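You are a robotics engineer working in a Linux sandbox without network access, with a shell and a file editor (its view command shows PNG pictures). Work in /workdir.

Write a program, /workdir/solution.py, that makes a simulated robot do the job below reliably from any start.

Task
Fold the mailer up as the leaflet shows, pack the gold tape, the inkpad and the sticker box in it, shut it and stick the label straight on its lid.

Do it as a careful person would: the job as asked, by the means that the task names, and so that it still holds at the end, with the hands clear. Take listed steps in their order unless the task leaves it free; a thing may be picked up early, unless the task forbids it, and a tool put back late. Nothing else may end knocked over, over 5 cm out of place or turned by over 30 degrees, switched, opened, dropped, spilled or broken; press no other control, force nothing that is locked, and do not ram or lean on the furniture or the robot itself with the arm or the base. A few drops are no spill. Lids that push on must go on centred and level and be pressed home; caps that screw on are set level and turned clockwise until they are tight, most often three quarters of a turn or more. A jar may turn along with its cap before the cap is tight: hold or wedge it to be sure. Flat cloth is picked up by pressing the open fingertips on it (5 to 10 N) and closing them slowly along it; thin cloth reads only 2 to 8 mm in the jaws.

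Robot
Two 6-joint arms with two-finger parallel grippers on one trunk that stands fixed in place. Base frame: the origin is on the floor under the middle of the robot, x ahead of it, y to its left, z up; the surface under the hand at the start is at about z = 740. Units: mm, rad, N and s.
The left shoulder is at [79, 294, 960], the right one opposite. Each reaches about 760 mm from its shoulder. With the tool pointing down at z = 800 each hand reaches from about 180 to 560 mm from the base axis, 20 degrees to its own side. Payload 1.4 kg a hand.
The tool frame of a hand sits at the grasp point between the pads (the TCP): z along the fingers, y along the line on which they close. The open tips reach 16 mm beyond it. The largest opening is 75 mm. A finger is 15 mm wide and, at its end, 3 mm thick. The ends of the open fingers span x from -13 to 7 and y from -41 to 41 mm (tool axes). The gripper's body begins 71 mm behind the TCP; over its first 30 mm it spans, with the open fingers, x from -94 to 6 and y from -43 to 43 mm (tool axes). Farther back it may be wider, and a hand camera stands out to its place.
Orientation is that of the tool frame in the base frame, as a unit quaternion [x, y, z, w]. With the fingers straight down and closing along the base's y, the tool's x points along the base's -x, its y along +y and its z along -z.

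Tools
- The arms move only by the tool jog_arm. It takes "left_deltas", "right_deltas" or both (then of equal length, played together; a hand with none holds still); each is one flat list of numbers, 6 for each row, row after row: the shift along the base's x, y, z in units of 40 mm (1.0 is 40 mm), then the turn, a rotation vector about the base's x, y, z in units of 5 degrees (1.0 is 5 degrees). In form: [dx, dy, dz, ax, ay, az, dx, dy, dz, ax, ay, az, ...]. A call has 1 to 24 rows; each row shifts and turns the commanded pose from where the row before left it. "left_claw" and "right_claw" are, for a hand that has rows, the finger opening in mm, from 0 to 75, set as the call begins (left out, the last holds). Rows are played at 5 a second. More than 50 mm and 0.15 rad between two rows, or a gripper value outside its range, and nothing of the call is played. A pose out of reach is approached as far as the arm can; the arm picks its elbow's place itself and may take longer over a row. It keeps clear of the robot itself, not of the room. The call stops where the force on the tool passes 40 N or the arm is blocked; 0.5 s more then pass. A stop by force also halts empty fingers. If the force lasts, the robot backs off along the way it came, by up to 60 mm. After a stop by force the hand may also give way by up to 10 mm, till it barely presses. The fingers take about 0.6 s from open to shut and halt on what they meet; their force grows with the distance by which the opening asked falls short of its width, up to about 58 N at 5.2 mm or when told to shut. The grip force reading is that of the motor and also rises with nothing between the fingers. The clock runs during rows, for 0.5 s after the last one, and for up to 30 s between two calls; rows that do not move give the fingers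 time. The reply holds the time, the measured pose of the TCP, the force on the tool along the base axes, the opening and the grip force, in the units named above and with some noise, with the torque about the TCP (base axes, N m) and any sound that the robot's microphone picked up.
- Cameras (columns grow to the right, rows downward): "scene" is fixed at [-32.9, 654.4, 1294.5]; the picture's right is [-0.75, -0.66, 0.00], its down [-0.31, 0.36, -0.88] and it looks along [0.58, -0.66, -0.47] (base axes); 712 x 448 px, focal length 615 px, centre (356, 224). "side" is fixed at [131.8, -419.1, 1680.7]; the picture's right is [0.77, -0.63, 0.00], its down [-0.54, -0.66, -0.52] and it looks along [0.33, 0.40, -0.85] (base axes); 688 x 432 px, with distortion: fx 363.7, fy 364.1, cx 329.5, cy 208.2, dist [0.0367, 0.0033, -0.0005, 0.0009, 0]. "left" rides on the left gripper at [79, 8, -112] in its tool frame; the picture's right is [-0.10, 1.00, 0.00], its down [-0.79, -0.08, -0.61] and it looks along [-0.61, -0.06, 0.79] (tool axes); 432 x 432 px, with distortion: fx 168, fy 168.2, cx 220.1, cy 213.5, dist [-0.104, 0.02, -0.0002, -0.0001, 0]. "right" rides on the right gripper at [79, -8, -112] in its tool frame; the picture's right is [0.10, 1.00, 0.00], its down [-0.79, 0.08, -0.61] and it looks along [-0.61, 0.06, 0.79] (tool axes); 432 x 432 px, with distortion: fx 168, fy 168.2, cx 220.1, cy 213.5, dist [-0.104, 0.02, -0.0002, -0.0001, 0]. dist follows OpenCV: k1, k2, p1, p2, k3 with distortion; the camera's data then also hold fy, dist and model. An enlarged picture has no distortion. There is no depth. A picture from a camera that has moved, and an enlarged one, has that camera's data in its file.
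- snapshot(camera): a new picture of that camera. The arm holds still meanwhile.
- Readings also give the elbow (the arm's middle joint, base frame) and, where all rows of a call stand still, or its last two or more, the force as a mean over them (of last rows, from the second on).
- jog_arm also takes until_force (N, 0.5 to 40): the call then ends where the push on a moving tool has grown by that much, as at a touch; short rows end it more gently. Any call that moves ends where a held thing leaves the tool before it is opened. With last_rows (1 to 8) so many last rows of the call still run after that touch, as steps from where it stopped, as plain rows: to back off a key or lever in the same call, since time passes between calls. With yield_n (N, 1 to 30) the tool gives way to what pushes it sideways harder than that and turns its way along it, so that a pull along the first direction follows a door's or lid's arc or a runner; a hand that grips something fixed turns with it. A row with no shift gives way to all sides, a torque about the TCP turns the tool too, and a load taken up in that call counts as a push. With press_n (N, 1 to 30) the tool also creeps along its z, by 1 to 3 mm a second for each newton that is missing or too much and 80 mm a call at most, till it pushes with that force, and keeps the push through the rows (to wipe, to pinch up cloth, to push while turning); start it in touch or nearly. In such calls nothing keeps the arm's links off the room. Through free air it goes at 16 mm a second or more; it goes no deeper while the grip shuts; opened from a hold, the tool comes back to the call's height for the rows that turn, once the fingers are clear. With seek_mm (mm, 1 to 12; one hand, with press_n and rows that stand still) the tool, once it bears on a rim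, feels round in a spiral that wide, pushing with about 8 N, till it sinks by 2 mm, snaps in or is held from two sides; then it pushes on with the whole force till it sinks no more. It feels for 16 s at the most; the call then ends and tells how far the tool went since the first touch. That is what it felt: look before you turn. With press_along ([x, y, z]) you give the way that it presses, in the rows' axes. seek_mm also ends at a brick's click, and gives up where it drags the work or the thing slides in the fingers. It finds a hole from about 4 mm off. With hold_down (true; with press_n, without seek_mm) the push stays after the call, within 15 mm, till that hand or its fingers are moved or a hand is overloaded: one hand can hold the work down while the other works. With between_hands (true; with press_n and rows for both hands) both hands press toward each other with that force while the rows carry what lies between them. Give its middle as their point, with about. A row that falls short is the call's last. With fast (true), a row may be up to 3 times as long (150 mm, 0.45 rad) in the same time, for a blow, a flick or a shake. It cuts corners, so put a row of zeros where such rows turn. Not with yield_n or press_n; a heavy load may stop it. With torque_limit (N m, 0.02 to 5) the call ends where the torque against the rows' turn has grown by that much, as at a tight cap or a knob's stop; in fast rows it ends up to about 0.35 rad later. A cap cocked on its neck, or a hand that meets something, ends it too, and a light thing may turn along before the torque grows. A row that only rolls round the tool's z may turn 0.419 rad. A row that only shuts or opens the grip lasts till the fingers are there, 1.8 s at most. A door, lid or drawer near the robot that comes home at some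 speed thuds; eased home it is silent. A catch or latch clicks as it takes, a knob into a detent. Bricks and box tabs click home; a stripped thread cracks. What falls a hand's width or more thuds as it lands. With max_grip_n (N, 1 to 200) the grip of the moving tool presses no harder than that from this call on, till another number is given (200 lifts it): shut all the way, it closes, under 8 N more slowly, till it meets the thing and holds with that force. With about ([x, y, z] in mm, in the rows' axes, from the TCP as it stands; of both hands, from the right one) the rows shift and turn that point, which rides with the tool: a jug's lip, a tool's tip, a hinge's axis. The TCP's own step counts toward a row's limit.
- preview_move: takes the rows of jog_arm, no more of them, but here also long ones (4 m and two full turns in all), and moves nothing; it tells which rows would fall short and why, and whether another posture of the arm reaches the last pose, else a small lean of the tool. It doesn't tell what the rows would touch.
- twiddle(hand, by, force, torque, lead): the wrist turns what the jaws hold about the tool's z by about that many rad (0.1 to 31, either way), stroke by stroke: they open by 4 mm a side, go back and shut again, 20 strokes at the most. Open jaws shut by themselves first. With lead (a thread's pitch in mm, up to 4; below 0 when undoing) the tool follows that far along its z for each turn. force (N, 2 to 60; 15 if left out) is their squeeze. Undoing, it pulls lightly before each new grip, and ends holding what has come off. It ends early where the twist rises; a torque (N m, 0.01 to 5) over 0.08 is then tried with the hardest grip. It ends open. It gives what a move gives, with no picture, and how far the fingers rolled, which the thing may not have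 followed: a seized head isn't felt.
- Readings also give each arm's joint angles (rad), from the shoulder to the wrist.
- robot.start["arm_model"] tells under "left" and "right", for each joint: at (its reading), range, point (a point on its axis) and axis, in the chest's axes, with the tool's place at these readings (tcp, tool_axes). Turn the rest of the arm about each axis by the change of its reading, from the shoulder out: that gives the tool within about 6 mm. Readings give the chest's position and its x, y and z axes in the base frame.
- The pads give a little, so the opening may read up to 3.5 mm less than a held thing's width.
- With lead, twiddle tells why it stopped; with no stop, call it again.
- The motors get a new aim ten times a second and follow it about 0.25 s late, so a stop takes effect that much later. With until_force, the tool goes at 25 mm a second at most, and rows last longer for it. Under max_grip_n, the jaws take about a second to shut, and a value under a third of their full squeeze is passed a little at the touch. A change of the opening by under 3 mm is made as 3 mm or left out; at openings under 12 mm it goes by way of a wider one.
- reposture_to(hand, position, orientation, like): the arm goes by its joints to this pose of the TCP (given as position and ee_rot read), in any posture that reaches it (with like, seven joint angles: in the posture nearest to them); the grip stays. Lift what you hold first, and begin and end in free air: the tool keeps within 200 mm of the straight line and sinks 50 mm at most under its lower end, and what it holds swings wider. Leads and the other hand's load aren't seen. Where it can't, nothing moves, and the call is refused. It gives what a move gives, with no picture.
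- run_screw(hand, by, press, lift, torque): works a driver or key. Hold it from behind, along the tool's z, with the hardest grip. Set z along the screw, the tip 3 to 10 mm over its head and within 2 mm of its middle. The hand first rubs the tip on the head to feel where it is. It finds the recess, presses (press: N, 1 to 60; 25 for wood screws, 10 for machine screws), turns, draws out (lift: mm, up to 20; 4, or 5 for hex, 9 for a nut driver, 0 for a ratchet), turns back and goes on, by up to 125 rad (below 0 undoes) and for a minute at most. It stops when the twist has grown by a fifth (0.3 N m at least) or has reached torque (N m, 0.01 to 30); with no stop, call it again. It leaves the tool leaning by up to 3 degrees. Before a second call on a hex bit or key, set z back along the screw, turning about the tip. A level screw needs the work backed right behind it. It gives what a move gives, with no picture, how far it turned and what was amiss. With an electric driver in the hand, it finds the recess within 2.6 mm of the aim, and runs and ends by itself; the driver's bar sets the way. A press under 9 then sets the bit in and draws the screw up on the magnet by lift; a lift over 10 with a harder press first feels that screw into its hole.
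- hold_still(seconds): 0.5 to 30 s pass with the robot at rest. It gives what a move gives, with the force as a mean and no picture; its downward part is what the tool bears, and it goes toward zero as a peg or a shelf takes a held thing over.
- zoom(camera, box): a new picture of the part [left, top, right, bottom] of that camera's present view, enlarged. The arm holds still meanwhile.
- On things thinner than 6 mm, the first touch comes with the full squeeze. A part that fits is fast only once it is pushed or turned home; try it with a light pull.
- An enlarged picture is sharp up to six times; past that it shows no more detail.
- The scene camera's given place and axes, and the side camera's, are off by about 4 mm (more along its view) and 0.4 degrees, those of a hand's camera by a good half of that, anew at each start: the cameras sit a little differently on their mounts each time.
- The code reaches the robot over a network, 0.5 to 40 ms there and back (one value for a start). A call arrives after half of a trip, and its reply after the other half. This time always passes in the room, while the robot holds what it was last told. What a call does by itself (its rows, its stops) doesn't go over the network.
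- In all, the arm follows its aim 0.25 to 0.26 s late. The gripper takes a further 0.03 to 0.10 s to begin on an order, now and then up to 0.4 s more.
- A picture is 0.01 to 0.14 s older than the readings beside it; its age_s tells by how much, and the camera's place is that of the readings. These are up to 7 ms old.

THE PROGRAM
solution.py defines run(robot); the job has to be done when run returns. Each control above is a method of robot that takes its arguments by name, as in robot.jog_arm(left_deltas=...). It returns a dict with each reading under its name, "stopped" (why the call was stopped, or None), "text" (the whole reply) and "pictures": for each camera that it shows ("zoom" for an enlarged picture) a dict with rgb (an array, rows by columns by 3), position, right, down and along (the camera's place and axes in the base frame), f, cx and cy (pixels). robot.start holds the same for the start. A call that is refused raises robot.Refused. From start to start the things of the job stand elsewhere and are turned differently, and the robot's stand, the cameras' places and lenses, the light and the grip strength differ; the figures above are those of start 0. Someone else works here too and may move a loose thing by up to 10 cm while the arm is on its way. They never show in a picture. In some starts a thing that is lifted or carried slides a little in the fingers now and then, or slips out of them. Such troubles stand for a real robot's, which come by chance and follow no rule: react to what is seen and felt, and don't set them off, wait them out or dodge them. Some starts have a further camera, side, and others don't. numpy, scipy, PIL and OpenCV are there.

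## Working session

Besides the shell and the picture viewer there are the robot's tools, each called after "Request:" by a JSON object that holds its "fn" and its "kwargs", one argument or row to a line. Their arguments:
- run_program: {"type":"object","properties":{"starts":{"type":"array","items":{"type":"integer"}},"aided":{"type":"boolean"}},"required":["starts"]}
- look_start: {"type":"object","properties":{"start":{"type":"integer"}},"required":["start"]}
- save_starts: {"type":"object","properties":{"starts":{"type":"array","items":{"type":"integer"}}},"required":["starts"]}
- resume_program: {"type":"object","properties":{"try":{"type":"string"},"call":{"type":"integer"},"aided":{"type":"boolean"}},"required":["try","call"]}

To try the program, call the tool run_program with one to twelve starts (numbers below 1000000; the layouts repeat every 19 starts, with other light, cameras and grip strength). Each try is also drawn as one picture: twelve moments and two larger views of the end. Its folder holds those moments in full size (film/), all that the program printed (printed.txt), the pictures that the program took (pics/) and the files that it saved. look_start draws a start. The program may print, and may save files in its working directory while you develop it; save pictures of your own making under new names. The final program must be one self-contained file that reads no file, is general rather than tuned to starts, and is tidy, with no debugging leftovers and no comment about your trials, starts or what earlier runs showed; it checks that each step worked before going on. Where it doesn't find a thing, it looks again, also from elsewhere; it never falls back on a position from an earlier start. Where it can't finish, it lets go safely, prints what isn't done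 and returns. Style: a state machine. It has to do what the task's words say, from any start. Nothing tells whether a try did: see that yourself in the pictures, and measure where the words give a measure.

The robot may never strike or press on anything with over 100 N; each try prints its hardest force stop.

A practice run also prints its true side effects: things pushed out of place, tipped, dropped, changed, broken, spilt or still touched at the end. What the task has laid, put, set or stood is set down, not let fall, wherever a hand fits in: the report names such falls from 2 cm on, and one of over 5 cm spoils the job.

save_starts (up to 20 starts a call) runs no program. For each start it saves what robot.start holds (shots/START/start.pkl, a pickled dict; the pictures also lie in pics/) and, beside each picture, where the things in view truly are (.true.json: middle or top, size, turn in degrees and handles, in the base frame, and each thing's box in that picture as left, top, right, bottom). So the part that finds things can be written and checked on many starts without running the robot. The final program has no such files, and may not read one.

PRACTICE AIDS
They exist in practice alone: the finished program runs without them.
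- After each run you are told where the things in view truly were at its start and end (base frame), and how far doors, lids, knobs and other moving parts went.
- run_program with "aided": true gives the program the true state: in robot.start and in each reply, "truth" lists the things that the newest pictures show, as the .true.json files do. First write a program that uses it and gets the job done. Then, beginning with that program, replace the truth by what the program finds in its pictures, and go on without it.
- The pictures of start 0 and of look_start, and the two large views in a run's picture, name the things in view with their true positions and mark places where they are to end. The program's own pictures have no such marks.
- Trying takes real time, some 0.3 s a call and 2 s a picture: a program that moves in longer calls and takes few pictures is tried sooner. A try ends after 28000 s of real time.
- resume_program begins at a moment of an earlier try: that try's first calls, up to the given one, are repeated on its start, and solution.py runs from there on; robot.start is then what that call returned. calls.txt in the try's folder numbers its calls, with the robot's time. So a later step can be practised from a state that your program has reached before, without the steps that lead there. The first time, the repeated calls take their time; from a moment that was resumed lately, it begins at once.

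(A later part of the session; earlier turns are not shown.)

```bash
cd /workdir; cat src/a_base.py src/b_arm.py
```

```text
import cv2
import numpy as np
from scipy.spatial import ConvexHull
from scipy.spatial.transform import Rotation

X, Y, Z = np.eye(3)
DEG = np.pi / 180


class Trouble(Exception):
    """A step did not work out."""


# ---------------------------------------------------------------- geometry

def vec(*values):
    return np.array(values, float)


def unit(v):
    v = np.asarray(v, float)
    return v / (np.linalg.norm(v, axis=-1, keepdims=True) + 1e-12)


def cross(a, b):
    a, b = np.asarray(a), np.asarray(b)
    return a[..., [1, 2, 0]] * b[..., [2, 0, 1]] - a[..., [2, 0, 1]] * b[..., [1, 2, 0]]


def turn(v):
    """Rotation matrix of a rotation vector."""
    angle = np.sqrt(v[0] ** 2 + v[1] ** 2 + v[2] ** 2)
    if angle < 1e-12:
        return np.eye(3)
    x, y, z = v[0] / angle, v[1] / angle, v[2] / angle
    k = np.array([[0, -z, y], [z, 0, -x], [-y, x, 0]])
    return np.eye(3) + np.sin(angle) * k + (1 - np.cos(angle)) * (k @ k)


def turn_of(m):
    """Rotation vector of a rotation matrix."""
    v = vec(m[2, 1] - m[1, 2], m[0, 2] - m[2, 0], m[1, 0] - m[0, 1]) / 2
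    sine, cosine = np.linalg.norm(v), (m[0, 0] + m[1, 1] + m[2, 2] - 1) / 2
    if cosine < -0.9:
        return Rotation.from_matrix(m[:3, :3]).as_rotvec()
    return v * (np.arctan2(sine, cosine) / sine if sine > 1e-9 else 1.0)


def frame(place=(0, 0, 0), axes=None):
    t = np.eye(4)
    t[:3, 3] = place
    if axes is not None:
        t[:3, :3] = axes
    return t


def inverse(t):
    return frame(-t[:3, :3].T @ t[:3, 3], t[:3, :3].T)


def carry(t, points):
    return np.asarray(points, float) @ t[:3, :3].T + t[:3, 3]


def about(point, v):
    """The motion that turns by the rotation vector v round a point."""
    m = turn(v)
    return frame(point - m @ point, m)


def nudge(six):
    """A small motion given as a shift in mm and a turn in mrad."""
    return frame(six[:3], turn(six[3:] / 1000))


def shifted(t, by):
    return frame(t[:3, 3] + by, t[:3, :3])


def blend(a, b, share):
    spin = turn_of(b[:3, :3] @ a[:3, :3].T)
    return frame(a[:3, 3] + share * (b[:3, 3] - a[:3, 3]), turn(share * spin) @ a[:3, :3])


def gap(a, b):
    """Distance and angle between two frames."""
    return np.linalg.norm(b[:3, 3] - a[:3, 3]), np.linalg.norm(turn_of(b[:3, :3] @ a[:3, :3].T))


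def wrapped(angle, period=2 * np.pi):
    return (angle + period / 2) % period - period / 2


def heading(t):
    return np.arctan2(t[1, 0], t[0, 0])


def twist_columns(t, at):
    """How a point and the axes with it move per mm and mrad of a nudge of frame t."""
    axes = t[:3, :3]
    out = np.zeros((6, 6))
    out[:3, :3] = axes
    out[:3, 3:] = cross(axes.T, at - t[:3, 3]).T / 1000
    out[3:, 3:] = axes / 1000
    return out


class Belief:
    """One Gaussian estimate of all that the pictures calibrate, kept in named blocks."""

    def __init__(self):
        self.mean, self.cov, self.blocks = np.zeros(0), np.zeros((0, 0)), {}

    def __getitem__(self, name):
        return self.mean[self.blocks[name]]

    def reset(self, name, mean, spread):
        mean = np.atleast_1d(np.array(mean, float))
        if name not in self.blocks:
            self.blocks[name] = slice(len(self.mean), len(self.mean) + len(mean))
            self.mean = np.pad(self.mean, (0, len(mean)))
            self.cov = np.pad(self.cov, (0, len(mean)))
        block = self.blocks[name]
        self.mean[block] = mean
        self.cov[block, :] = self.cov[:, block] = 0
        self.loosen(name, spread)

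    def loosen(self, name, spread):
        block = self.blocks[name]
        self.cov[block, block] += np.diag(np.ones(block.stop - block.start) * np.square(spread))

    def learn(self, slopes, misses, noise):
        """Takes in measurements that differ from the estimate by misses."""
        shared = self.cov @ slopes.T
        gain = shared @ np.linalg.inv(slopes @ shared + np.eye(len(misses)) * np.square(noise))
        self.mean = self.mean + gain @ misses
        self.cov = self.cov - (gain @ shared.T + shared @ gain.T) / 2

    def spread(self, name):
        return np.sqrt(np.diag(self.cov)[self.blocks[name]])


# ---------------------------------------------------------------- the robot

TIP = 16.0                      # hand frames in this program sit at the fingertips
JOINTS = [0, 1, 3, 4, 5, 6]
MID_POSTURE = vec(0.6, 0.7, 1.3, 0.8, 1.57, 0.4)
STIFFNESS = vec(80, 80, 80, 10, 10, 10)         # N m per rad
DOWN = np.diag([-1.0, 1.0, -1.0])


def hull(*levels):
    """Planes and corners of a convex solid made of rectangles (z, x0, x1, y0, y1)."""
    corners = vec(*[(x, y, z) for z, x0, x1, y0, y1 in levels for x in (x0, x1) for y in (y0, y1)])
    return np.unique(ConvexHull(corners).equations.round(6), axis=0), corners


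FINGER = [hull((0, -6.5, 6, 0, 2.2), (-28, -33, 6.5, 0, 7.5)),
          hull((-28, -33, 6.5, 0, 7.5), (-54, -60, 6.5, 0, 18)),
          hull((-54, -60, 6.5, 0, 18), (-71, -94, 6.5, 0, 24), (-87, -94, 6.5, 0, 24))]
BODY = [hull((-85, -94, 6, -43, 43), (-112, -94, 6, -43, 43)),
        hull((-112, -96, -12, -33, 33), (-215, -78, -12, -33, 33)),
        hull((-112, 64, 110, -26, 26), (-160, 64, 110, -26, 26)),
        hull((-128, -12, 70, -14, 14), (-148, -12, 70, -14, 14))]


class Arm:
    """Kinematics of one arm, its errors as calibrated so far, and what it was last told."""

    def __init__(self, name, start, belief):
        model = start["arm_model"][name]
        chest = frame(start["chest position"], Rotation.from_matrix(np.transpose(start["chest axes"])).as_matrix())
        self.name, self.side, self.belief = name, (1 if name == "left" else -1), belief
        self.zero = vec(*model["at"])[JOINTS]
        self.limits = vec(*model["range"])[JOINTS]
        self.points = carry(chest, vec(*model["point"])[JOINTS])
        self.axes = unit(vec(*model["axis"])[JOINTS]) @ chest[:3, :3].T
        self.tool = chest @ frame(model["tcp"], Rotation.from_matrix(np.transpose(model["tool_axes"])).as_matrix())
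        self.mount = frame(-TIP * Z) @ inverse(self.tool) @ camera_frame(start["pictures"][name])
        self.q, self.aim, self.sent = self.zero.copy(), self.zero.copy(), self.zero.copy()
        self.way = np.zeros(6)                                  # how each joint last turned
        self.drag = np.tile(vec(8, 20, 16, 11, 13, 12) / 1000, (2, 1))  # lag by friction, down and up
        self.lean = np.zeros(6)                                 # which way each command leads
        self.push, self.force = np.zeros(3), np.zeros(3)
        self.claw = self.width = start[name + "_grip_width"]
        belief.reset(name + " zero", [0, 5, 2, 0, 0, 0], [6, 10, 10, 47, 28, 28])
        belief.reset(name + " gain", np.zeros(6), [1.5, 1.5, 3, 5, 2.5, 1.5])
        belief.reset(name + " sag", [0, 0.64, 0.25, 7.5, 13, 0], [0.01, 0.3, 0.5, 2.7, 2, 0.01])
        belief.reset(name + " play", [3, 1.45, 0.5, 1.05, 1.2, 1.1], [0.4, 0.4, 0.1, 0.2, 0.1, 0.1])
        belief.reset(name + " foot", [0, 0, -2, 0, -17, 0], [25, 25, 25, 3, 8, 4])
        belief.reset(name + " lens", np.zeros(6), [2, 2, 2.6, 4, 4, 4])
        home = self.solve(frame([340, self.points[0, 1], 840], DOWN), self.zero)
        tcp = carry(self.linkage(home + self.error(home, 0))[0], -TIP * Z)
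        belief.learn(self.sway(home, np.zeros(6), tcp)[:3], self.chain(home)[0][:3, 3] - tcp, 1.8)

    def chain(self, q):
        """The TCP frame, joint axes and joint points as the robot itself reckons them."""
        t, axes, points = np.eye(4), np.empty((6, 3)), np.empty((6, 3))
        for i in range(6):
            axes[i], points[i] = t[:3, :3] @ self.axes[i], t[:3, :3] @ self.points[i] + t[:3, 3]
            t = t @ about(self.points[i], self.axes[i] * (q[i] - self.zero[i]))
        return t @ self.tool, axes, points

    def load(self, q):
        """Rough torque of the arm's own weight on each joint."""
        t, axes, points = self.chain(q)
        centres = vec(points[0], points[1:3].mean(0), points[2:4].mean(0), points[3], points[5],
                      carry(t, [-35, 0, -90]))
        weights = vec(0, 15, 10, 4.5, 4, 7)[:, None]
        moments = np.cumsum((centres * weights)[::-1], 0)[::-1] - points * np.cumsum(weights[::-1], 0)[::-1]
        return (cross(moments, -Z) * axes).sum(1) / 1000

    def error(self, q, way):
        b, n = self.belief, self.name
        return (b[n + " zero"] + b[n + " gain"] * (q - MID_POSTURE) + b[n + " sag"] * self.load(q)
                - b[n + " play"] * way) / 1000

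    def linkage(self, angles):
        """Fingertip frame, axes and points for the angles that the links truly have."""
        foot = frame(self.points[0]) @ nudge(self.belief[self.name + " foot"]) @ frame(-self.points[0])
        t, axes, points = self.chain(angles)
        return foot @ t @ frame(TIP * Z), axes @ foot[:3, :3].T, carry(foot, points)

    def sway(self, q, way, point):
        """How a point riding on the hand shifts and turns with each number of the belief."""
        blocks, out = self.belief.blocks, np.zeros((6, len(self.belief.mean)))
        _, axes, points = self.linkage(q + self.error(q, way))
        joints = np.vstack([cross(axes, point - points).T, axes.T]) / 1000
        for block, factor in (("zero", 1), ("gain", q - MID_POSTURE), ("sag", self.load(q)), ("play", -way)):
            out[:, blocks[self.name + " " + block]] = joints * factor
        out[:, blocks[self.name + " foot"]] = twist_columns(frame(self.points[0]), point)
        return out

    def hand(self):
        """Where the fingertips truly are."""
        return self.linkage(self.q + self.error(self.q, self.way))[0]

    def goal(self):
        """Where the fingertips were last told to be."""
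        return self.linkage(self.aim + self.error(self.aim, 0))[0]

    def solve(self, target, seed):
        """Joint readings that bring the fingertips to a frame, or None."""
        angles = seed + self.error(seed, 0)
        for _ in range(30):
            t, axes, points = self.linkage(angles)
            miss = np.r_[target[:3, 3] - t[:3, 3], 200 * turn_of(target[:3, :3] @ t[:3, :3].T)]
            if abs(miss).max() < 0.03:
                q = angles - self.error(angles - self.error(angles, 0), 0)
                return q if self.room(q) > 0.04 else None
            j = np.vstack([cross(axes, t[:3, 3] - points).T, 200 * axes.T])
            step = np.linalg.solve(j.T @ j + 4 * np.eye(6), j.T @ miss)
            angles = angles + step * min(1, 0.5 / abs(step).max())
            angles = np.clip(angles, self.limits[:, 0] - 0.1, self.limits[:, 1] + 0.1)
            angles[2] = max(angles[2], 0.3)
        return None

    def room(self, q):
        """How far the nearest joint is from its end."""
        return min((q - self.limits[:, 0]).min(), (self.limits[:, 1] - q).min(), q[2] - 0.3)

    def solids(self, t, width):
        """The hand's convex parts at frame t, each as (frame, planes, corners)."""
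        parts = [(t, *solid) for solid in BODY]
        for side in (1, -1):
            finger = t @ frame(side * width / 2 * Y, np.diag([1.0, side, 1.0]))
            parts += [(finger, *solid) for solid in FINGER]
        return parts

    def read(self, reply):
        q = vec(*reply[self.name + "_joint angles"])[JOINTS]
        moved = abs(q - self.q) > 0.003
        pushed = abs(self.sent - q) > 0.4 * self.drag.mean(0)
        self.way = np.where(moved, np.sign(np.where(pushed, self.sent - q, q - self.q)), self.way)
        self.q, self.width = q, reply[self.name + "_grip_width"]
        self.force = vec(*reply.get(self.name + "_mean force", reply[self.name + "_wrist_force"]))

    def lead(self, way):
        """The extra command that overcomes each joint's friction."""
        return np.where(way > 0, self.drag[1], self.drag[0]) * way

    def levers(self, q):
        t, axes, points = self.chain(q)
        return cross(axes, carry(t, TIP * Z) - points)

    def strain(self, q, push):
        """The extra command that makes the fingertips push with a force."""
        return self.levers(q) @ push / 1000 / STIFFNESS if push.any() else np.zeros(6)

    def force_for(self, shift):
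        """The force that the soft joints build up over a shift of the fingertips."""
        levers = self.levers(self.aim)
        return np.linalg.solve(levers.T @ (levers / STIFFNESS[:, None]) / 1000, shift)


def camera_frame(picture):
    axes = np.transpose([picture["right"], picture["down"], picture["along"]])
    return frame(picture["position"], Rotation.from_matrix(axes).as_matrix())


class Rig:
    """Moves the fingertips of one or both arms along paths given in the true base frame."""

    def __init__(self, robot, belief):
        self.robot, self.belief = robot, belief
        self.left, self.right = (Arm(name, robot.start, belief) for name in ("left", "right"))
        self.arms = (self.left, self.right)

    def other(self, arm):
        return self.right if arm is self.left else self.left

    def send(self, orders, claws=None, **options):
        """Plays rows of joint commands, given per arm."""
        claws = claws or {}
        count = max(len(rows) for rows in orders.values())
        tracks = {arm: [arm.sent] + list(rows) + [rows[-1]] * (count - len(rows)) for arm, rows in orders.items()}
        steps = {arm: [] for arm in tracks}
        for k in range(count):
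            gaps = [gap(arm.chain(t[k])[0], arm.chain(t[k + 1])[0]) for arm, t in tracks.items()]
            pieces = int(max(max(d / 47, a / 0.142) for d, a in gaps)) + 1
            for arm, t in tracks.items():
                steps[arm] += [t[k] + (t[k + 1] - t[k]) * (i + 1) / pieces for i in range(pieces)]
        total = len(next(iter(steps.values())))
        for first in range(0, total, 24):
            call = dict(options)
            for arm, rows in steps.items():
                deltas, before = [], arm.chain(arm.sent)[0]
                for q in rows[first:first + 24]:
                    after = arm.chain(q)[0]
                    deltas += list((after[:3, 3] - before[:3, 3]) / 40)
                    deltas += list(turn_of(after[:3, :3] @ before[:3, :3].T) / (5 * DEG))
                    before, arm.sent = after, q
                call[arm.name + "_deltas"] = [float(d) for d in deltas]
                if arm in claws and first == 0:
                    call[arm.name + "_claw"] = arm.claw = float(claws[arm])
            reply = self.robot.jog_arm(**call)
            for arm in self.arms:
                arm.read(reply)
            if reply["stopped"]:
                raise Trouble("a move was stopped: %s" % reply["stopped"])

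    def trace(self, paths, speed, ease=True):
        """Joint readings, row by row, along straight lines through each arm's frames."""
        rows = {arm: [arm.aim] for arm in paths}
        before = {arm: arm.goal() for arm in paths}
        for k in range(max(len(path) for path in paths.values())):
            after = {arm: path[min(k, len(path) - 1)] for arm, path in paths.items()}
            gaps = [gap(before[arm], after[arm]) for arm in paths]
            count = int(max(max(d / (speed / 5), a / min(0.13, speed / 600)) for d, a in gaps) + 0.99) or 1
            for arm in paths:
                for i in range(count):
                    q = arm.solve(blend(before[arm], after[arm], (i + 1) / count), rows[arm][-1])
                    if q is None:
                        raise Trouble("the %s hand cannot reach %s" % (arm.name, after[arm][:3, 3].round()))
                    rows[arm].append(q)
            before = after
        step = max(max(d, 150 * a) for d, a in gaps) / count
        while ease and step > 3.5:
            step *= 0.4
            for qs in rows.values():
                qs.insert(-1, 0.4 * qs[-2] + 0.6 * qs[-1])
        return rows

    def play(self, rows, claws=None, rest=0, pushes=None, **options):
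        """Runs joint rows with the lead that friction and play call for, easing into the given pushes."""
        orders = {}
        for arm, qs in rows.items():
            orders[arm], push = [], np.asarray((pushes or {}).get(arm, arm.push), float)
            push = np.linspace(arm.push, push, len(qs)) if push.ndim == 1 else push
            for k in range(1, len(qs)):
                arm.lean = np.clip(arm.lean + (qs[k] - qs[k - 1]) / 0.0005, -1, 1)
                slack = arm.lean * self.belief[arm.name + " play"] / 1000
                strain = arm.strain(qs[k], push[k])
                orders[arm].append(qs[k] + arm.lead(arm.lean) + slack + strain)
            orders[arm] += orders[arm][-1:] * rest
            arm.aim, arm.push = qs[-1], push[-1]
        self.send(orders, claws, **options)

    def move(self, arm, *path, speed=120, claw=None, rest=0, push=None, **options):
        self.play(self.trace({arm: path}, speed), None if claw is None else {arm: claw}, rest,
                  None if push is None else {arm: push}, **options)

    def move_both(self, paths, speed=120, claws=None, rest=0, pushes=None):
        self.play(self.trace(paths, speed), claws, rest, pushes)

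    def press(self, arm, push, rows=3, rest=0):
        """Changes the push of fingertips that already touch something."""
        arm.lean = np.zeros(6)
        self.play({arm: [arm.aim] * (rows + 1)}, None, rest, {arm: push})

    def strive(self, arm, limit, within=1.5, tries=4):
        """Pushes harder, up to a limit, till the fingertips are where they were told to be."""
        for _ in range(tries):
            miss = arm.goal()[:3, 3] - arm.hand()[:3, 3]
            if np.linalg.norm(miss) < within:
                return True
            push = arm.push + arm.force_for(miss)
            self.play({arm: [arm.aim] * 3}, None, 1, {arm: push * min(1, limit / np.linalg.norm(push))})
        return False

    def grip(self, arm, width, rows=3, **options):
        self.send({arm: [arm.sent] * rows}, {arm: width}, **options)

    def learn_drag(self, arm):
        """After a move through free air, notes how far each joint has stayed behind."""
        lag = arm.sent - arm.q
        for j in np.flatnonzero(abs(arm.lean) == 1):
            up = int(arm.lean[j] > 0)
            seen = np.clip(lag[j] if up else -lag[j], 0.6 * arm.drag[up, j], 1.8 * arm.drag[up, j])
            arm.drag[up, j] += 0.2 * (seen - arm.drag[up, j])

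    def settle(self, *arms, within=0.8, tries=4):
        """In free air, creeps on till the fingertips are where they were told to be."""
        for _ in range(tries):
            orders = {}
            for arm in arms:
                distance, angle = gap(arm.hand(), arm.goal())
                if distance < within and angle < 0.02:
                    continue
                miss = arm.aim - arm.q + arm.way * self.belief[arm.name + " play"] / 1000
                way = np.sign(miss)
                onward = way * (arm.sent - arm.q) > 0.5 * arm.drag.mean(0)
                order = np.where(onward, arm.sent + miss, arm.q + miss + 0.85 * arm.lead(way))
                order = np.clip(order, arm.aim - 1.5 * arm.drag[0] - 0.004, arm.aim + 1.5 * arm.drag[1] + 0.004)
                orders[arm] = [np.where(abs(miss) > 0.0008, order, arm.sent)] * 2
            if not orders:
                return
            self.send(orders)
```

```bash
cd /workdir; cat src/c_card.py src/d_sight.py src/dev.py
```

```text
# ---------------------------------------------------------------- the mailer
# Its frame lies on the board under the middle of its floor: x toward the lid, y to the left.

CARD = 3.0


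def mirrored(half):
    return half + [(x, -y) for x, y in half[::-1] if y]


class Panel:
    """A stiff piece of the blank, hinged to its parent; its outline is that of the flat blank."""

    def __init__(self, name, parent, pivot, axis, outline):
        self.name, self.parent = name, parent
        self.pivot, self.axis = vec(*pivot, CARD / 2), vec(*axis)
        self.outline = vec(*outline)
        if cv2.contourArea(self.outline.astype("f4"), True) < 0:
            self.outline = self.outline[::-1]
        self.corner = self.outline.min(0) - 2
        self.mask = np.zeros((2 * (self.outline.max(0) + 2 - self.corner)).astype(int)[::-1], np.uint8)
        cv2.fillPoly(self.mask, [np.round(2 * (self.outline - self.corner)).astype(np.int32)], 1)

    def covers(self, points):
        cell = np.clip(np.round(2 * (points[:, :2] - self.corner)), 0, vec(*self.mask.shape[::-1]) - 1).astype(int)
        return self.mask[cell[:, 1], cell[:, 0]] > 0


def blank():
    notch = [(-91.3, 0), (-92.1, 4.2), (-94.5, 7.8), (-98.1, 10.2), (-102.3, 11)]
    flap = [(202.3, 74.5), (227, 74.5), (234.6, 72.7), (240.8, 68.2), (245, 62), (247, 54.5)]
    ear = [(54.5, 87.4), (54.5, 130.5), (58.5, 134.7), (85, 134.7), (98.6, 109), (100.4, 87.4)]
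    wing = [(105, 79.4), (108, 90.5), (117.8, 102.3), (133, 113.4), (147.5, 121.1), (181.2, 121.1), (195.4, 79.4)]
    panels = [Panel("floor", None, (0, 0), Z, mirrored([(-51.5, 90.9), (51.5, 90.9)])),
              Panel("front", "floor", (-51.5, 0), Y, mirrored(notch + [(-102.3, 87.4), (-51.5, 87.4)])),
              Panel("back", "floor", (51.5, 0), -Y, mirrored([(51.5, 87.4), (102.3, 87.4)])),
              Panel("lid", "back", (102.3, 0), -Y, mirrored([(102.3, 79.4), (202.3, 79.4)])),
              Panel("flap", "lid", (202.3, 0), -Y, mirrored(flap))]
    for side, s in (("left ", 1), ("right ", -1)):
        for name, parent, outline in (
                ("front ear", "front", [(-x, y) for x, y in ear]),
                ("back ear", "back", ear),
                ("wing", "lid", wing),
                ("outer", "floor", [(-51.5, 90.9), (-53, 97), (-53, 141.9), (53, 141.9), (53, 97), (51.5, 90.9)]),
                ("top", side + "outer", [(-48.5, 141.9), (-48.5, 148.5), (48.5, 148.5), (48.5, 141.9)]),
                ("inner", side + "top", [(-48.5, 148.5), (-45.8, 197.5), (45.8, 197.5), (48.5, 148.5)])):
            panels.append(Panel(side + name, parent, (0, s * outline[0][1]), s * X, [(x, s * y) for x, y in outline]))
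    return {panel.name: panel for panel in panels}


PANELS = blank()
HINGES = list(PANELS)[1:]


def rim_of(panel):
    """Points along a panel's outline, their outward normals, and which lie on a cut edge."""
    points, normals = [], []
    for a, b in zip(panel.outline, np.roll(panel.outline, -1, 0)):
        length = np.linalg.norm(b - a)
        if length > 7:
            along = (b - a) / length
            for s in np.linspace(2.5, length - 2.5, max(2, int(length / 3.5))):
                points.append([*(a + s * along), CARD / 2])
                normals.append([along[1], -along[0], 0])
    points, normals = vec(*points), vec(*normals)
    kin = [p for p in PANELS.values() if p.parent == panel.name or p.name == panel.parent]
    cut = ~np.any([p.covers(points + 0.8 * normals) for p in kin], 0)
    return points, normals, cut


RIMS = {name: rim_of(panel) for name, panel in PANELS.items()}


def panel_frames(base, angles):
    """For each panel, the motion from the flat blank to where it is at these hinge angles."""
    frames = {"floor": base}
    for name in HINGES:
        panel = PANELS[name]
        frames[name] = frames[panel.parent] @ about(panel.pivot, panel.axis * angles.get(name, 0) * DEG)
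    return frames


def card_depth(frames, eye, rays, skip=None):
    """How far each ray runs, in its own lengths, till it meets a panel."""
    depth = np.full(len(rays), np.inf)
    for k, (name, panel) in enumerate(PANELS.items()):
        start, ways = carry(inverse(frames[name]), eye), rays @ frames[name][:3, :3]
        reach = (CARD / 2 - start[2]) / np.where(abs(ways[:, 2]) < 1e-9, 1e-9, ways[:, 2])
        hit = (reach > 0) & (reach < depth) & panel.covers(start + reach[:, None] * ways)
        if skip is not None:
            hit &= skip != k
        depth[hit] = reach[hit]
    return depth


# ---------------------------------------------------------------- sight

class View:
    """A picture, with the camera and the arms as they stood when it was taken."""

    def __init__(self, rig, camera, picture):
        self.rig, self.belief, self.camera = rig, rig.belief, camera
        self.rgb = np.asarray(picture["rgb"]).astype(np.float32)
        self.size = vec(*self.rgb.shape[1::-1])
        self.focal = vec(picture["f"], picture.get("fy", picture["f"]))
        self.centre = vec(picture["cx"], picture["cy"]) - 0.5
        self.dist = vec(*picture["dist"]) if picture.get("dist") is not None else np.zeros(5)
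        self.given = camera_frame(picture)
        self.arm = next((arm for arm in rig.arms if arm.name == camera), None)
        self.postures = {arm: (arm.q.copy(), arm.way.copy(), arm.width) for arm in rig.arms}
        if camera + " lens" not in self.belief.blocks:
            self.belief.reset(camera + " lens", np.zeros(6), [3, 3, 6, 5, 5, 5])
        self.belief.reset("shake", np.zeros(6), [0.3, 0.3, 0.3, 1.5, 1.5, 1.5] if self.arm else 0.2)
        self.update()

    def update(self):
        """Places the camera by the present belief."""
        carrier = self.given
        if self.arm:
            q, way, _ = self.postures[self.arm]
            carrier = self.arm.linkage(q + self.arm.error(q, way))[0] @ nudge(self.belief["shake"]) @ self.arm.mount
        else:
            carrier = carrier @ nudge(self.belief["shake"])
        self.frame = carrier @ nudge(self.belief[self.camera + " lens"])
        self.eye = self.frame[:3, 3]

    def sway(self):
        """How the camera shifts and turns with each number of the belief."""
        blocks, out = self.belief.blocks, np.zeros((6, len(self.belief.mean)))
        if self.arm:
            out = self.arm.sway(*self.postures[self.arm][:2], self.eye)
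        out[:, blocks[self.camera + " lens"]] = twist_columns(self.frame, self.eye)
        out[:, blocks["shake"]] = twist_columns(self.frame @ inverse(self.arm.mount) if self.arm else self.frame, self.eye)
        return out

    def project(self, points):
        local = (np.asarray(points, float) - self.eye) @ self.frame[:3, :3]
        flat = np.clip(local[..., :2] / np.maximum(local[..., 2:], 1e-3), -8, 8)
        x, y = flat[..., 0], flat[..., 1]
        r = x * x + y * y
        k1, k2, p1, p2, k3 = self.dist
        grow = np.maximum(1 + r * (k1 + r * (k2 + r * k3)), 0.6)
        bent = np.stack([x * grow + 2 * p1 * x * y + p2 * (r + 2 * x * x),
                         y * grow + p1 * (r + 2 * y * y) + 2 * p2 * x * y], -1)
        return np.clip(self.centre + self.focal * bent, -9999, 9999)

    def rays(self, pixels):
        bent = (np.asarray(pixels, float).reshape(-1, 1, 2) - self.centre) / self.focal
        flat = cv2.undistortPoints(bent, np.eye(3), self.dist).reshape(-1, 2)
        return unit(np.c_[flat, np.ones(len(flat))]) @ self.frame[:3, :3].T

    def on_level(self, pixels, height):
        rays = self.rays(pixels)
        return self.eye + rays * ((height - self.eye[2]) / np.minimum(rays[:, 2:], -1e-3))

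    def shows(self, pixels, margin=3):
        return ((pixels >= margin) & (pixels <= self.size - 1 - margin)).all(-1)

    def sample(self, pixels, image=None):
        grid = np.asarray(pixels, np.float32)
        return cv2.remap(self.rgb if image is None else image, grid[..., 0], grid[..., 1], cv2.INTER_LINEAR,
                         borderMode=cv2.BORDER_REPLICATE)

    def hidden(self, points, margin=3.0):
        """Which points an arm hides."""
        hidden, rays = np.zeros(len(points), bool), points - self.eye
        for arm, (q, way, width) in self.postures.items():
            hand, _, joints = arm.linkage(q + arm.error(q, way))
            for k, (t, planes, _) in enumerate(arm.solids(hand, width)):
                if arm is self.arm and k in (2, 3):
                    continue
                height = planes[:, :3] @ carry(inverse(t), self.eye) + planes[:, 3] - margin
                rate = rays @ (t[:3, :3] @ planes[:, :3].T) + 1e-9
                reach = -height / rate
                enter = np.maximum(np.where(rate < 0, reach, 0).max(1), 0)
                hidden |= enter < np.minimum(np.where(rate > 0, reach, 1).min(1), 1)
            for a, b in zip(joints[:4], joints[1:5]):
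                for ball in np.linspace(a, b, int(np.linalg.norm(b - a) / 35) + 2) - self.eye:
                    share = np.clip(rays @ ball / (rays * rays).sum(1), 0, 1)
                    hidden |= np.linalg.norm(share[:, None] * rays - ball, axis=1) < 55
        return hidden

    def gradient(self, points, normals):
        """Change of each point's pixel along its normal as the point moves."""
        pixels = self.project(points)
        return np.stack([((self.project(points + 0.1 * axis) - pixels) * normals).sum(1) * 10 for axis in (X, Y, Z)], 1)

    def find_fingers(self):
        """Learns how the hand's camera sits on its mount from where it sees the open fingertips."""
        hand, steps = self.arm.hand(), np.arange(-8, 8.01, 0.1)
        slopes, misses = np.zeros((4, len(self.belief.mean))), []
        for side in (1, -1):
            tip = carry(hand, [6, side * (self.arm.width / 2 + 1.9), 0])
            up = unit(cross(self.eye - tip, hand[:3, 1]))
            across = unit(cross(self.eye - tip, up))
            patch = self.sample(self.project(tip - steps[:, None, None] * up + steps[:, None] * across))[..., 2]
            dark = patch < (np.percentile(patch[-20:], 10) + np.percentile(patch[:40], 30)) / 2
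            row = np.argmax(dark.sum(1) > 14)
            if not 10 < row < 140 or not 18 < dark[row + 10].sum() < 45:
                return False
            for way, miss in ((up, -steps[row]), (across, steps[dark[row + 5]].mean())):
                slopes[len(misses), self.belief.blocks[self.camera + " lens"]] = -way @ twist_columns(self.frame, tip)[:3]
                misses.append(miss)
        self.belief.learn(slopes, vec(*misses), 0.25)
        self.update()
        return misses


def is_pink(rgb):
    r, g, b = np.moveaxis(np.log(rgb + 8), -1, 0)
    return (r - g > 0.08) & (r + b - 2 * g > 0.1) & (r - b > -0.06) & (rgb[..., 0] > 45)


class Mailer:
    """Where the mailer is and how far each crease is bent, kept up to date from pictures."""

    def __init__(self, belief, board):
        self.belief, self.board = belief, board
        belief.reset("place", np.zeros(3), 100)
        belief.reset("level", np.zeros(3), 0.05)
        for name in HINGES:
            self.expect(name, 0, 0.05)

    def expect(self, name, angle, spread):
        self.belief.reset(name, angle, spread)

    def angle(self, name):
        return float(self.belief[name][0])

    def angles(self):
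        return {name: self.angle(name) for name in HINGES}

    @property
    def frame(self):
        (x, y, spin), (z, roll, pitch) = self.belief["place"], self.belief["level"]
        return frame([x, y, self.board + z], turn(Z * spin * DEG) @ turn(vec(roll, pitch, 0) * DEG))

    def frames(self):
        return panel_frames(self.frame, self.angles())

    def edges(self, view, frames):
        """Outline points that this view should show against something other than card."""
        owners, locals_, points, outward, tangents, banded = [], [], [], [], [], []
        for k, (name, (rim, normals, cut)) in enumerate(RIMS.items()):
            t = frames[name]
            sight = unit(carry(inverse(t), view.eye) - rim)
            along = cross(Z, normals)
            across = unit(cross(along, sight))
            across *= np.sign((across * normals).sum(1))[:, None]
            local = rim + CARD / 2 * np.where(cut[:, None], np.sign(sight[:, 2:]) * Z, across)
            keep = abs(sight[:, 2]) > 0.15
            owners.append(np.full(keep.sum(), k))
            locals_.append(local[keep])
            points.append(carry(t, local[keep]))
            outward.append(across[keep] @ t[:3, :3].T)
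            tangents.append(along[keep] @ t[:3, :3].T)
            banded.append((cut * (sight * normals).sum(1) * CARD)[keep])
        owners, locals_, points, outward, tangents, banded = map(
            np.concatenate, (owners, locals_, points, outward, tangents, banded))
        distance = np.linalg.norm(points - view.eye, axis=1)
        pixel = (distance / view.focal[0])[:, None]
        good = view.shows(view.project(points), 5) & ~view.hidden(points)
        for inset in (0, 2):
            good &= card_depth(frames, view.eye, unit(points - inset * pixel * outward - view.eye), owners) > distance - 3
        clear = np.ones(len(points), bool)
        for reach in (1.5, 4):
            clear &= np.isinf(card_depth(frames, view.eye, unit(points + reach * pixel * outward - view.eye), owners))
        good &= clear
        return owners[good], locals_[good], points[good], outward[good], tangents[good]

    def slopes(self, view, frames, owners, points, normals):
        """Change of each point's pixel along its normal with each number of the belief."""
        gradient = view.gradient(points, normals)
        slopes = -np.c_[gradient, cross(points - view.eye, gradient)] @ view.sway()
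        blocks, base = self.belief.blocks, frames["floor"]
        moment = cross(points - base[:3, 3], gradient) * DEG
        slopes[:, blocks["place"]] = np.c_[gradient[:, :2], moment[:, 2]]
        slopes[:, blocks["level"]] = np.c_[gradient[:, 2], moment @ base[:3, :2]]
        for k, name in enumerate(PANELS):
            mine = owners == k
            while name != "floor" and mine.any():
                panel, t = PANELS[name], frames[name]
                swing = cross(t[:3, :3] @ panel.axis, points[mine] - carry(t, panel.pivot))
                slopes[mine, blocks[name].start] = (swing * gradient[mine]).sum(1) * DEG
                name = panel.parent
        return slopes

    def match(self, view):
        """Fits the model to the card's outline in a view. Gives the points found and looked for."""
        belief = self.belief
        prior, stiffness = belief.mean.copy(), np.linalg.inv(belief.cov)
        pink, cov = is_pink(view.rgb).astype(np.float32), belief.cov
        widest = None
        for shrink in (1, 0.7, 0.45, 0.25, 0.12, 0, 0):
            frames = self.frames()
            owners, locals_, points, outward, tangents = self.edges(view, frames)
            if len(points) < 8:
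                belief.mean = prior
                return 0, len(points)
            pixels = view.project(points)
            normals = unit((view.project(points + tangents) - pixels)[:, ::-1] * [1, -1])
            normals *= np.sign(((view.project(points + outward) - pixels) * normals).sum(1))[:, None]
            slopes = self.slopes(view, frames, owners, points, normals)
            doubt = np.sqrt(((slopes @ belief.cov) * slopes).sum(1))
            reach = np.clip(2.5 * doubt, 0, 36) * shrink + 3
            offsets, found = find_edges(view, pink, pixels, normals, reach)
            scale = np.maximum(0.6, (reach - 3) / 5)[found]
            a, b, step = slopes[found], offsets[found], np.zeros(len(prior))
            for _ in range(6):
                weights = 1 / (scale ** 2 + (b - a @ step) ** 2) / 3
                curvature = stiffness + a.T @ (a * weights[:, None])
                step = np.linalg.solve(curvature, a.T @ (weights * b) + stiffness @ (prior - belief.mean))
            belief.mean = belief.mean + step
            view.update()
        belief.cov = np.linalg.inv(curvature)
        belief.cov = (belief.cov + belief.cov.T) / 2
        view.marks = pixels, offsets, found
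        return int((abs(b - a @ step) < 1).sum()), len(points)


def find_edges(view, pink, pixels, normals, reach):
    """For each pixel, how far along its normal the pink ends, and whether it does within reach."""
    steps = np.arange(-reach.max() - 3, reach.max() + 3.01, 0.5)
    line = pixels[:, None] + normals[:, None] * steps[:, None]
    sums = np.cumsum(view.sample(line, pink), 1)
    drop = 2 * sums[:, 6:-6] - sums[:, :-12] - sums[:, 12:]
    steps = steps[6:-6] + 0.25
    drop[(abs(steps) > reach[:, None]) | ~view.shows(line[:, 6:-6])] = 0
    best = np.argmax(drop - 1.5 * abs(steps) / reach[:, None], 1)
    found = drop[np.arange(len(best)), best] > 4
    fine = np.arange(-2.5, 2.51, 0.25)
    colours = view.sample(pixels[:, None] + normals[:, None] * (steps[best][:, None] + fine)[..., None])
    change = unit(colours[:, -1] - colours[:, 0])
    darker = colours[:, 0, 0] - colours[:, -1, 0] > 0.25 * colours[:, 0, 0]
    change[darker] = -X
    rate = np.maximum((np.diff(colours, axis=1) * change[:, None]).sum(2), 0) ** 2
    return steps[best] + rate @ (fine[1:] - 0.125) / (rate.sum(1) + 1e-6), found


# ================================================================ DEV ONLY
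import pickle, base64, zlib, time, traceback, json
np.set_printoptions(precision=1, suppress=True, linewidth=220)
TN = {"front": "front wall", "back": "back wall", "lid": "lid", "flap": "tuck flap"}
for _s in ("left ", "right "):
    TN.update({_s + "front ear": _s + "front ear", _s + "back ear": _s + "back ear", _s + "wing": _s + "lid wing",
               _s + "outer": _s + "outer wall", _s + "top": _s + "wall top", _s + "inner": _s + "inner wall"})
SHORT = {n: (''.join(w[0] for w in n.split()).upper() if ' ' in n else n) for n in HINGES}


class Tap:
    """Counts calls, keeps the last truth, prints unusual replies."""
    def __init__(self, robot, n=0):
        self._r, self.n, self.start, self.Refused = robot, n, robot.start, robot.Refused
        self.truth = robot.start.get('truth') or []
        self.t = 0
    def __getattr__(self, name):
        if name.startswith('__'): raise AttributeError(name)
        def call(**kw):
            r = getattr(self._r, name)(**kw)
            self.n += 1
            if r.get('truth'): self.truth = r['truth']
            self.t = r.get('time', self.t)
            if name not in ('zoom', 'snapshot', 'preview_move'):
                self.last = r
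                for line in r['text'].split('\n'):
                    if not line.startswith(('time', 'left_', 'right_', 'chest', 'left joints allow', 'right joints allow')):
                        print('   !', self.n, line[:300])
            return r
        return call


def truth_of(tr):
    T = {t['name']: t for t in tr}
    return T, {n: T['mailer ' + TN[n]]['now'] for n in HINGES if 'mailer ' + TN[n] in T}


def overlay(view, mailer, name, scale=2):
    im = cv2.resize(view.rgb.astype('u1')[:, :, ::-1], None, fx=scale, fy=scale, interpolation=cv2.INTER_CUBIC)
    if hasattr(view, 'marks'):
        for p, o, f in zip(*view.marks):
            cv2.circle(im, tuple(np.round((p + .5) * scale - .5).astype(int).tolist()), 1, (0, 255, 0) if f and abs(o) < 1 else (0, 0, 255), -1)
    cv2.imwrite(name, im)


class _P(pickle.Pickler):
    def persistent_id(self, o):
        if isinstance(o, Tap): return 'tap'
        if isinstance(o, type) and globals().get(o.__name__) is o and o.__module__ == Tap.__module__: return 'cls:' + o.__name__


def dump(obj, name):
    with open(name, 'wb') as f: _P(f).dump(obj)


def undump(data, tap):
    import io
    u = pickle.Unpickler(io.BytesIO(data)); u.persistent_load = lambda p: tap if p == 'tap' else globals()[p[4:]]
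    return u.load()
```

```bash
cd /workdir; cat exp/common.py exp/prim.py exp/e1.py tools/build.py tools/dry.py tools/last.sh tools/pics.sh tools/env.py
```

```text
def tool(yaw=0, lean=(0, 0)):
    """Tool axes: pointing down, turned by yaw, then leant so that the body goes toward (x, y) by that many degrees."""
    return turn(vec(-lean[1], lean[0], 0) * DEG) @ turn(Z * yaw * DEG) @ DOWN


class Lab:
    def __init__(s, robot):
        s.belief = Belief(); s.rig = Rig(robot, s.belief); s.m = Mailer(s.belief, 752.0); s.robot = robot
        s.L, s.R = s.rig.arms
    def at(s, x, y, z, yaw=0, lean=(0, 0), R=None):
        return s.m.frame @ frame([x, y, z], tool(yaw, lean) if R is None else R)
    def view(s, cam, box=None):
        r = s.robot.snapshot(camera=cam) if box is None else s.robot.zoom(camera=cam, box=[float(b) for b in box])
        return View(s.rig, cam, list(r['pictures'].values())[0])
    def zoom(s, cam, p=(0, 0, 30), rad=150):
        v = s.fixed[cam]; P = carry(s.m.frame, p); u = v.project(P); h = v.focal[0] * rad / np.linalg.norm(P - v.eye)
        return s.view(cam, np.r_[np.maximum(u - [h, h * .63], 0), np.minimum(u + [h, h * .63], v.size)])
    def say(s, tag):
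        T, A = truth_of(s.robot.truth); m = T.get('mailer')
        print(f'#{s.robot.n} {tag}:', m and (m['centre'], m['yaw'] + 90, m['tilt']), ' '.join(f'{SHORT[n]}={a:.0f}' for n, a in A.items()))
        return m, A
    def see(s, tag, cam='side', p=(0, 0, 30), rad=150, sync=False):
        v = s.zoom(cam, p, rad) if cam in ('side', 'scene') else s.view(cam)
        m, A = s.say(tag)
        for n, a in A.items(): s.m.expect(n, a, .5)
        if sync and m: s.belief.reset('place', [*m['centre'][:2], m['yaw'] + 90], .5)
        dump((v, s.m, s.robot.truth), f'v{s.robot.n}.pkl')
        return A
    def fix(s, a):
        v = s.view(a.name); before = a.hand(); n = s.m.match(v)
        print('  fix', a.name, n, a.hand()[:3, 3] - before[:3, 3], s.belief['place'])
    def pose(s, arm, x, y, z, yaw=0, back=0, out=0, off=0):
        """mirrored for the right arm; off: the point lies this far along tool y (outward at yaw 0)"""
        k = arm.side
        return s.at(x, k * y, z, k * yaw, (-back, k * out)) @ frame(-k * off * Y)
    def S(s, tag, names='', p=(0, 0, 30), rad=130, cam='side'):
        s.zoom(cam, p, rad) if cam in s.fixed else s.view(cam)
        T, A = truth_of(s.robot.truth); m = T.get('mailer')
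        print('#%d' % s.robot.n, tag, ' '.join(f'{SHORT[n]}={a:.0f}' for n, a in A.items() if SHORT[n] in names.split() or (not names and abs(a) > 2)), m and (*m['centre'], m['yaw'] + 90, m['tilt']))
        return A
    def W(s, a, off=0):
        print('   ', a.name[0], carry(inverse(s.m.frame) @ a.hand(), a.side * off * Y), 'miss', a.hand()[:3, 3] - a.goal()[:3, 3], 'F', a.force.round(), 'w', a.width)
    def where(s, arm, tag=''):
        h = inverse(s.m.frame) @ arm.hand(); g = inverse(s.m.frame) @ arm.goal()
        print(f'  {tag} {arm.name[0]} at', h[:3, 3], 'goal', g[:3, 3], 'ang', np.degrees(turn_of(h[:3, :3] @ g[:3, :3].T)), 'F', arm.force, 'lag', ((arm.sent - arm.q) * 1000).round(), 'w', arm.width)
    def mark(s, name):
        dump((s, s.robot.n), f'ck_{name}.pkl'); print('CHECKPOINT', name, s.robot.n)
    def setup(s):
        rig = s.rig
        s.fixed = {c: View(rig, c, s.robot.start['pictures'][c]) for c in ('scene', 'side') if c in s.robot.start['pictures']}
        for v in s.fixed.values(): v.rgb = None
        m, _ = s.say('start')
        s.belief.reset('place', [*m['centre'][:2], m['yaw'] + 90], .3)
        for k, (x, y, z, yaw, lean) in enumerate([(-40, 120, 90, -25, (0, 0)), (20, 110, 90, -60, (0, 20)), (-60, 120, 70, 10, (-15, 15)), (40, 120, 80, -20, (10, 30))]):
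            rig.move_both({a: [s.at(x, a.side * y, z, a.side * yaw, (lean[0], a.side * lean[1]))] for a in rig.arms}, claws={a: 0 for a in rig.arms} if k == 2 else None, rest=3, speed=200)
            for a in rig.arms:
                rig.learn_drag(a)
                if k < 1: print(s.view(a.name, [95, 110, 345, 300]).find_fingers())
                v = s.view(a.name); before = a.hand(); n = s.m.match(v)
                print(a.name, n, a.hand()[:3, 3] - before[:3, 3], s.belief['place'])
        s.mark('cal')


def run(robot):
    tap = Tap(robot)
    if RESUME:
        lab, tap.n = undump(zlib.decompress(base64.b64decode(RESUME)), tap)
        for a in lab.rig.arms:
            if not hasattr(a,'push'): a.push=np.zeros(3); a.lean=np.zeros(6)
    else:
        lab = Lab(tap); lab.setup()
    try:
        experiment(lab, lab.rig, lab.L, lab.R)
    except Exception:
        print(traceback.format_exc().split("\n")[-2][:300], [f.lineno - experiment.__code__.co_firstlineno + 1 for f in traceback.extract_tb(__import__("sys").exc_info()[2])])
    pass
def glide(rig, arm, steps, speed=40, rest=0, claw=None):
    """steps: (frame, push) pairs played in one call"""
    rows, pushes = [arm.aim], [arm.push]
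    aim = arm.aim
    for t, push in steps:
        part = rig.trace({arm: [t]}, speed, False)[arm][1:]
        pushes += list(np.linspace(pushes[-1], push, len(part) + 1)[1:]); rows += part; arm.aim = rows[-1]
    arm.aim = aim
    rig.play({arm: rows}, None if claw is None else {arm: claw}, rest, {arm: np.array(pushes)})

def flick(s, arm, x, edge, hinge, upto, radial=5, lift=1.2, back=5):
    rig = s.rig; r = edge - hinge; out = s.m.frame[:3, 1] * arm.side
    f = lambda y, z: s.pose(arm, x, y, z, 0, 0, 8, 15)
    rig.move(arm, f(edge + 8, 50), f(edge + 7, 8), rest=2, claw=30); s.belief.loosen('place', [1, 1, .3]); s.m.match(s.view(arm.name))
    rig.move(arm, f(edge + 6, 4), f(edge + 5, -3), speed=30, rest=1)
    rig.move(arm, f(edge - 5, -3), speed=30, rest=1); s.W(arm, 15)
    glide(rig, arm, [(f(edge - 1, -3), -radial * out)] + [(f(hinge + r * np.cos(a), r * np.sin(a)), -radial * (1 - a / 3) * (np.cos(a) * out + np.sin(a) * Z) + lift * (1 + a / 2) * (np.cos(a) * Z - np.sin(a) * out)) for a in np.linspace(2, upto, 8) * DEG], speed=40, rest=1)
    s.W(arm, 15); s.S('flick', p=(x, arm.side * edge, 10), cam=arm.name)
    rig.move(arm, f(edge + 12, r * np.sin(upto * DEG)), push=0 * X, rest=1)
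    return s.S('rel', p=(x, arm.side * edge, 10), cam=arm.name)

def crank(s, arm, wall, upto, back):
    rig = s.rig; x = 74 * (1 if wall == 'back' else -1); h = 87.4; e = 55
    def f(y, z, off, back=back): return s.pose(arm, x, y, z, 0, 0, 90 - e, off) @ frame(axes=turn(-back * DEG * Y))
    c, n = np.cos(e * DEG), np.sin(e * DEG)
    rig.move(arm, f(146, 20, 18, 0), f(141, 7, 18, 0), claw=36, rest=1); s.W(arm, 18); rig.move(arm, f(126, 8, 18, 0), f(112, 16, 18, 0), speed=60)
    rig.move(arm, f(h + 22 * c, 1.5 + 22 * n, 6), speed=80, claw=16)
    rig.move(arm, f(h + 22 * c, 1.5 + 22 * n, 0), speed=20, claw=0, rest=3); s.W(arm); s.S('grip', cam=arm.name)
    M = s.m.frame; P = PANELS[wall]; g = arm.goal()
    rig.move(arm, *[about(carry(M, P.pivot), M[:3, :3] @ P.axis * a * DEG) @ g for a in np.linspace(5, upto, 6)], speed=50, rest=4); s.W(arm); s.S('crank', cam=arm.name)
    rig.move(arm, *[about(carry(M, P.pivot), M[:3, :3] @ P.axis * a * DEG) @ g for a in np.linspace(upto, upto * .4, 3)], speed=80)
    rig.grip(arm, 24, 2); rig.move(arm, arm.goal() @ frame(-50 * Z), rest=1); s.S('rel', cam=arm.name)

def on_panel(wall, a, r, gap=4.5):
    """(x, z) beside the outer face of the front/back wall at angle a, radius r"""
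    k = 1 if wall == 'back' else -1
    return k * (51.5 + r * np.cos(a * DEG) + gap * np.sin(a * DEG)), 1.5 + r * np.sin(a * DEG) - gap * np.cos(a * DEG)

def hold(s, arm, x, y, width, force, yaw=-90, back=0, out=30):
    rig = s.rig
    if arm.push.any(): rig.press(arm, 0 * Z, rows=2); rig.move(arm, shifted(arm.goal(), 15 * Z))
    rig.move(arm, s.pose(arm, x, y, 22, yaw, back, out), s.pose(arm, x, y, 4, yaw, back, out), claw=width); rig.press(arm, -force * Z)

def front_wall(s, arm):
    rig = s.rig; Mx = s.m.frame[:3, 0]
    def f(a, r=40): x, z = on_panel('front', a, r); return s.pose(arm, x, 45, z, -90, np.interp(a, [90, 140], [50, 25]), 0) @ frame(axes=turn(-np.interp(a, [20, 80], [5, 20]) * DEG * Y))
    rig.move(arm, shifted(f(11, 64), 50 * Z), claw=0); rig.move(arm, f(11, 64)); s.W(arm)
    ff = lambda a: 5 * (np.sin(a * DEG) * Mx + np.cos(a * DEG) * Z)
    glide(rig, arm, [(f(15, 42), 0 * Z)] + [(f(a), ff(a) * min(1, (a - 10) / 30)) for a in range(25, 146, 10)], speed=60, rest=2); s.W(arm)
    rig.press(arm, ff(145) * 1.8, rest=20); s.W(arm); s.S('pushed', cam=arm.name)
    glide(rig, arm, [(f(a), ff(a) * (a - 80) / 60) for a in (130, 110, 90, 80)] + [(f(65), 0 * Z)], speed=80); s.S('rel', cam=arm.name)
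def experiment(s, rig, L, R):
    if not R.push.any(): rig.move(L, s.at(-120, 170, 100)); hold(s, R, 5, 40, 70, 16)
    A = flick(s, L, 72, 134.7, 87.4, 55)
    if A.get('left back ear', 19) < 10: return
    crank(s, L, 'back', 45, -15)
    A = flick(s, L, -72, 134.7, 87.4, 55)
    if A.get('left front ear', 19) < 10: return
    crank(s, L, 'front', 42, 22)
    s.mark('cranked')
    hold(s, R, 22, 45, 44, 20)
    front_wall(s, L)
    s.mark('front')
#!/usr/bin/env python3
"""build.py exp/file.py [checkpoint.pkl]  -> solution.py for an experiment"""
import sys,glob,base64,zlib
src=''.join(open(f).read() for f in sorted(glob.glob('/workdir/src/[a-d]_*.py')))+open('/workdir/src/dev.py').read()+open('/workdir/exp/common.py').read()+'\n\n'+open('/workdir/exp/prim.py').read()+'\n\n'+open(sys.argv[1]).read()
res=base64.b64encode(zlib.compress(open(sys.argv[2],'rb').read())).decode() if len(sys.argv)>2 else ''
open('/workdir/solution.py','w').write(src+f'\nRESUME = {res!r}\n')
compile(src,'solution.py','exec')
#!/usr/bin/env python3
"""kinematic dry run of an experiment in solution.py on a layout"""
import sys,pickle,glob,json,os,numpy as np
G={'__name__':'sol'};exec(compile(open('/workdir/solution.py').read(),'solution.py','exec'),G)
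s=int(sys.argv[1])%19;st=pickle.load(open(f'/workdir/shots/{s}/start.pkl','rb'))
T={}
for f in glob.glob(f'/workdir/shots/{s}/pics/*.true.json'):
    d=json.load(open(f))
    for t in (d if isinstance(d,list) else d['things']): T[t['name']]=t
st['truth']=[T['mailer']]
class Fake:
    start=st;Refused=RuntimeError
    def snapshot(s,camera,box=None): return {'pictures':{camera:st['pictures'][camera]}}
    zoom=snapshot
    def hold_still(s,**k): return {"text":""}
tm=[0]
def send(self,orders,claws=None,**o):
    tm[0]+=max(map(len,orders.values()))*.2+.5
    for a,r in orders.items():
        a.sent=r[-1];a.q=a.aim.copy();a.force=np.zeros(3)
        if claws and a in claws:a.width=a.claw=claws[a]
_play=G['Rig'].play
def play(self,rows,claws=None,*A,**K):
    import inspect
    ln=[f.lineno-f.frame.f_code.co_firstlineno+1 for f in inspect.stack() if f.function=='experiment']
    worst=[99,99]
    for k in range(max(map(len,rows.values()))):
        S={}
        for a in self.arms:
            q=rows[a][min(k,len(rows[a])-1)] if a in rows else a.aim
            S[a]=a.solids(a.linkage(q+a.error(q,0))[0],(claws or {}).get(a,a.claw))
            worst[0]=min(worst[0],min(G['carry'](t,c[c[:,2]<-1])[:,2].min() for t,_,c in S[a])-752)
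        for a in self.arms:
            P=np.vstack([G['carry'](t,((c[:,None]+c)/2).reshape(-1,3)) for t,_,c in S[a]])
            for t,pl,_ in S[self.other(a)]: worst[1]=min(worst[1],(G['carry'](G['inverse'](t),P)@pl[:,:3].T+pl[:,3]).max(1).min())
    if worst[0]<5 or worst[1]<8: print('line',ln,'board clearance %.0f, hands %.0f'%tuple(worst))
    return _play(self,rows,claws,*A,**K)
G['Rig'].play=play
G['Rig'].send=send;G['Mailer'].match=lambda *a,**k:(0,0);G['dump']=lambda *a:0
os.chdir('/tmp')
if len(sys.argv)<3: G['print']=lambda *a,**k:0
G['run'](Fake());print('dry done',round(tm[0]),'s')
#!/bin/bash
# print the newest run's output
D=$(ls -d /workdir/runs/*/ | sort | tail -1); echo $D; grep -v '^[ .-]*$' $D/printed.txt | cut -c1-${1:-230}
#!/bin/bash
# pics.sh cols width [first] [count]: montage of the newest run's program pictures -> /tmp/m.png
D=${RUN:-$(ls -d /workdir/runs/*/ | sort | tail -1)}
/workdir/tools/mont.py /tmp/m.png $1 $2 $(ls $D/pics/*.png | grep -v /000_ | grep -E "${PAT:-.}" | tail -n +${3:-1} | head -${4:-100})
import glob,sys
_src=''.join(open(f).read() for f in sorted(glob.glob('/workdir/src/[a-z]_*.py')))+open('/workdir/src/dev.py').read()+open('/workdir/exp/common.py').read()
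open('/tmp/envsrc.py','w').write(_src)
exec(compile(_src,'/tmp/envsrc.py','exec'),globals())
def load(f): return undump(open(f,'rb').read(),None)
def lastrun(): return sorted(glob.glob('/workdir/runs/*/'))[-1]
def tile(ims,cols,out='/tmp/m.png'):
    H=max(i.shape[0] for i in ims);W=max(i.shape[1] for i in ims);M=np.zeros((H*((len(ims)+cols-1)//cols),W*cols,3),'u1')
    for k,i in enumerate(ims):M[k//cols*H:k//cols*H+i.shape[0],k%cols*W:k%cols*W+i.shape[1]]=i
    cv2.imwrite(out,M)
```

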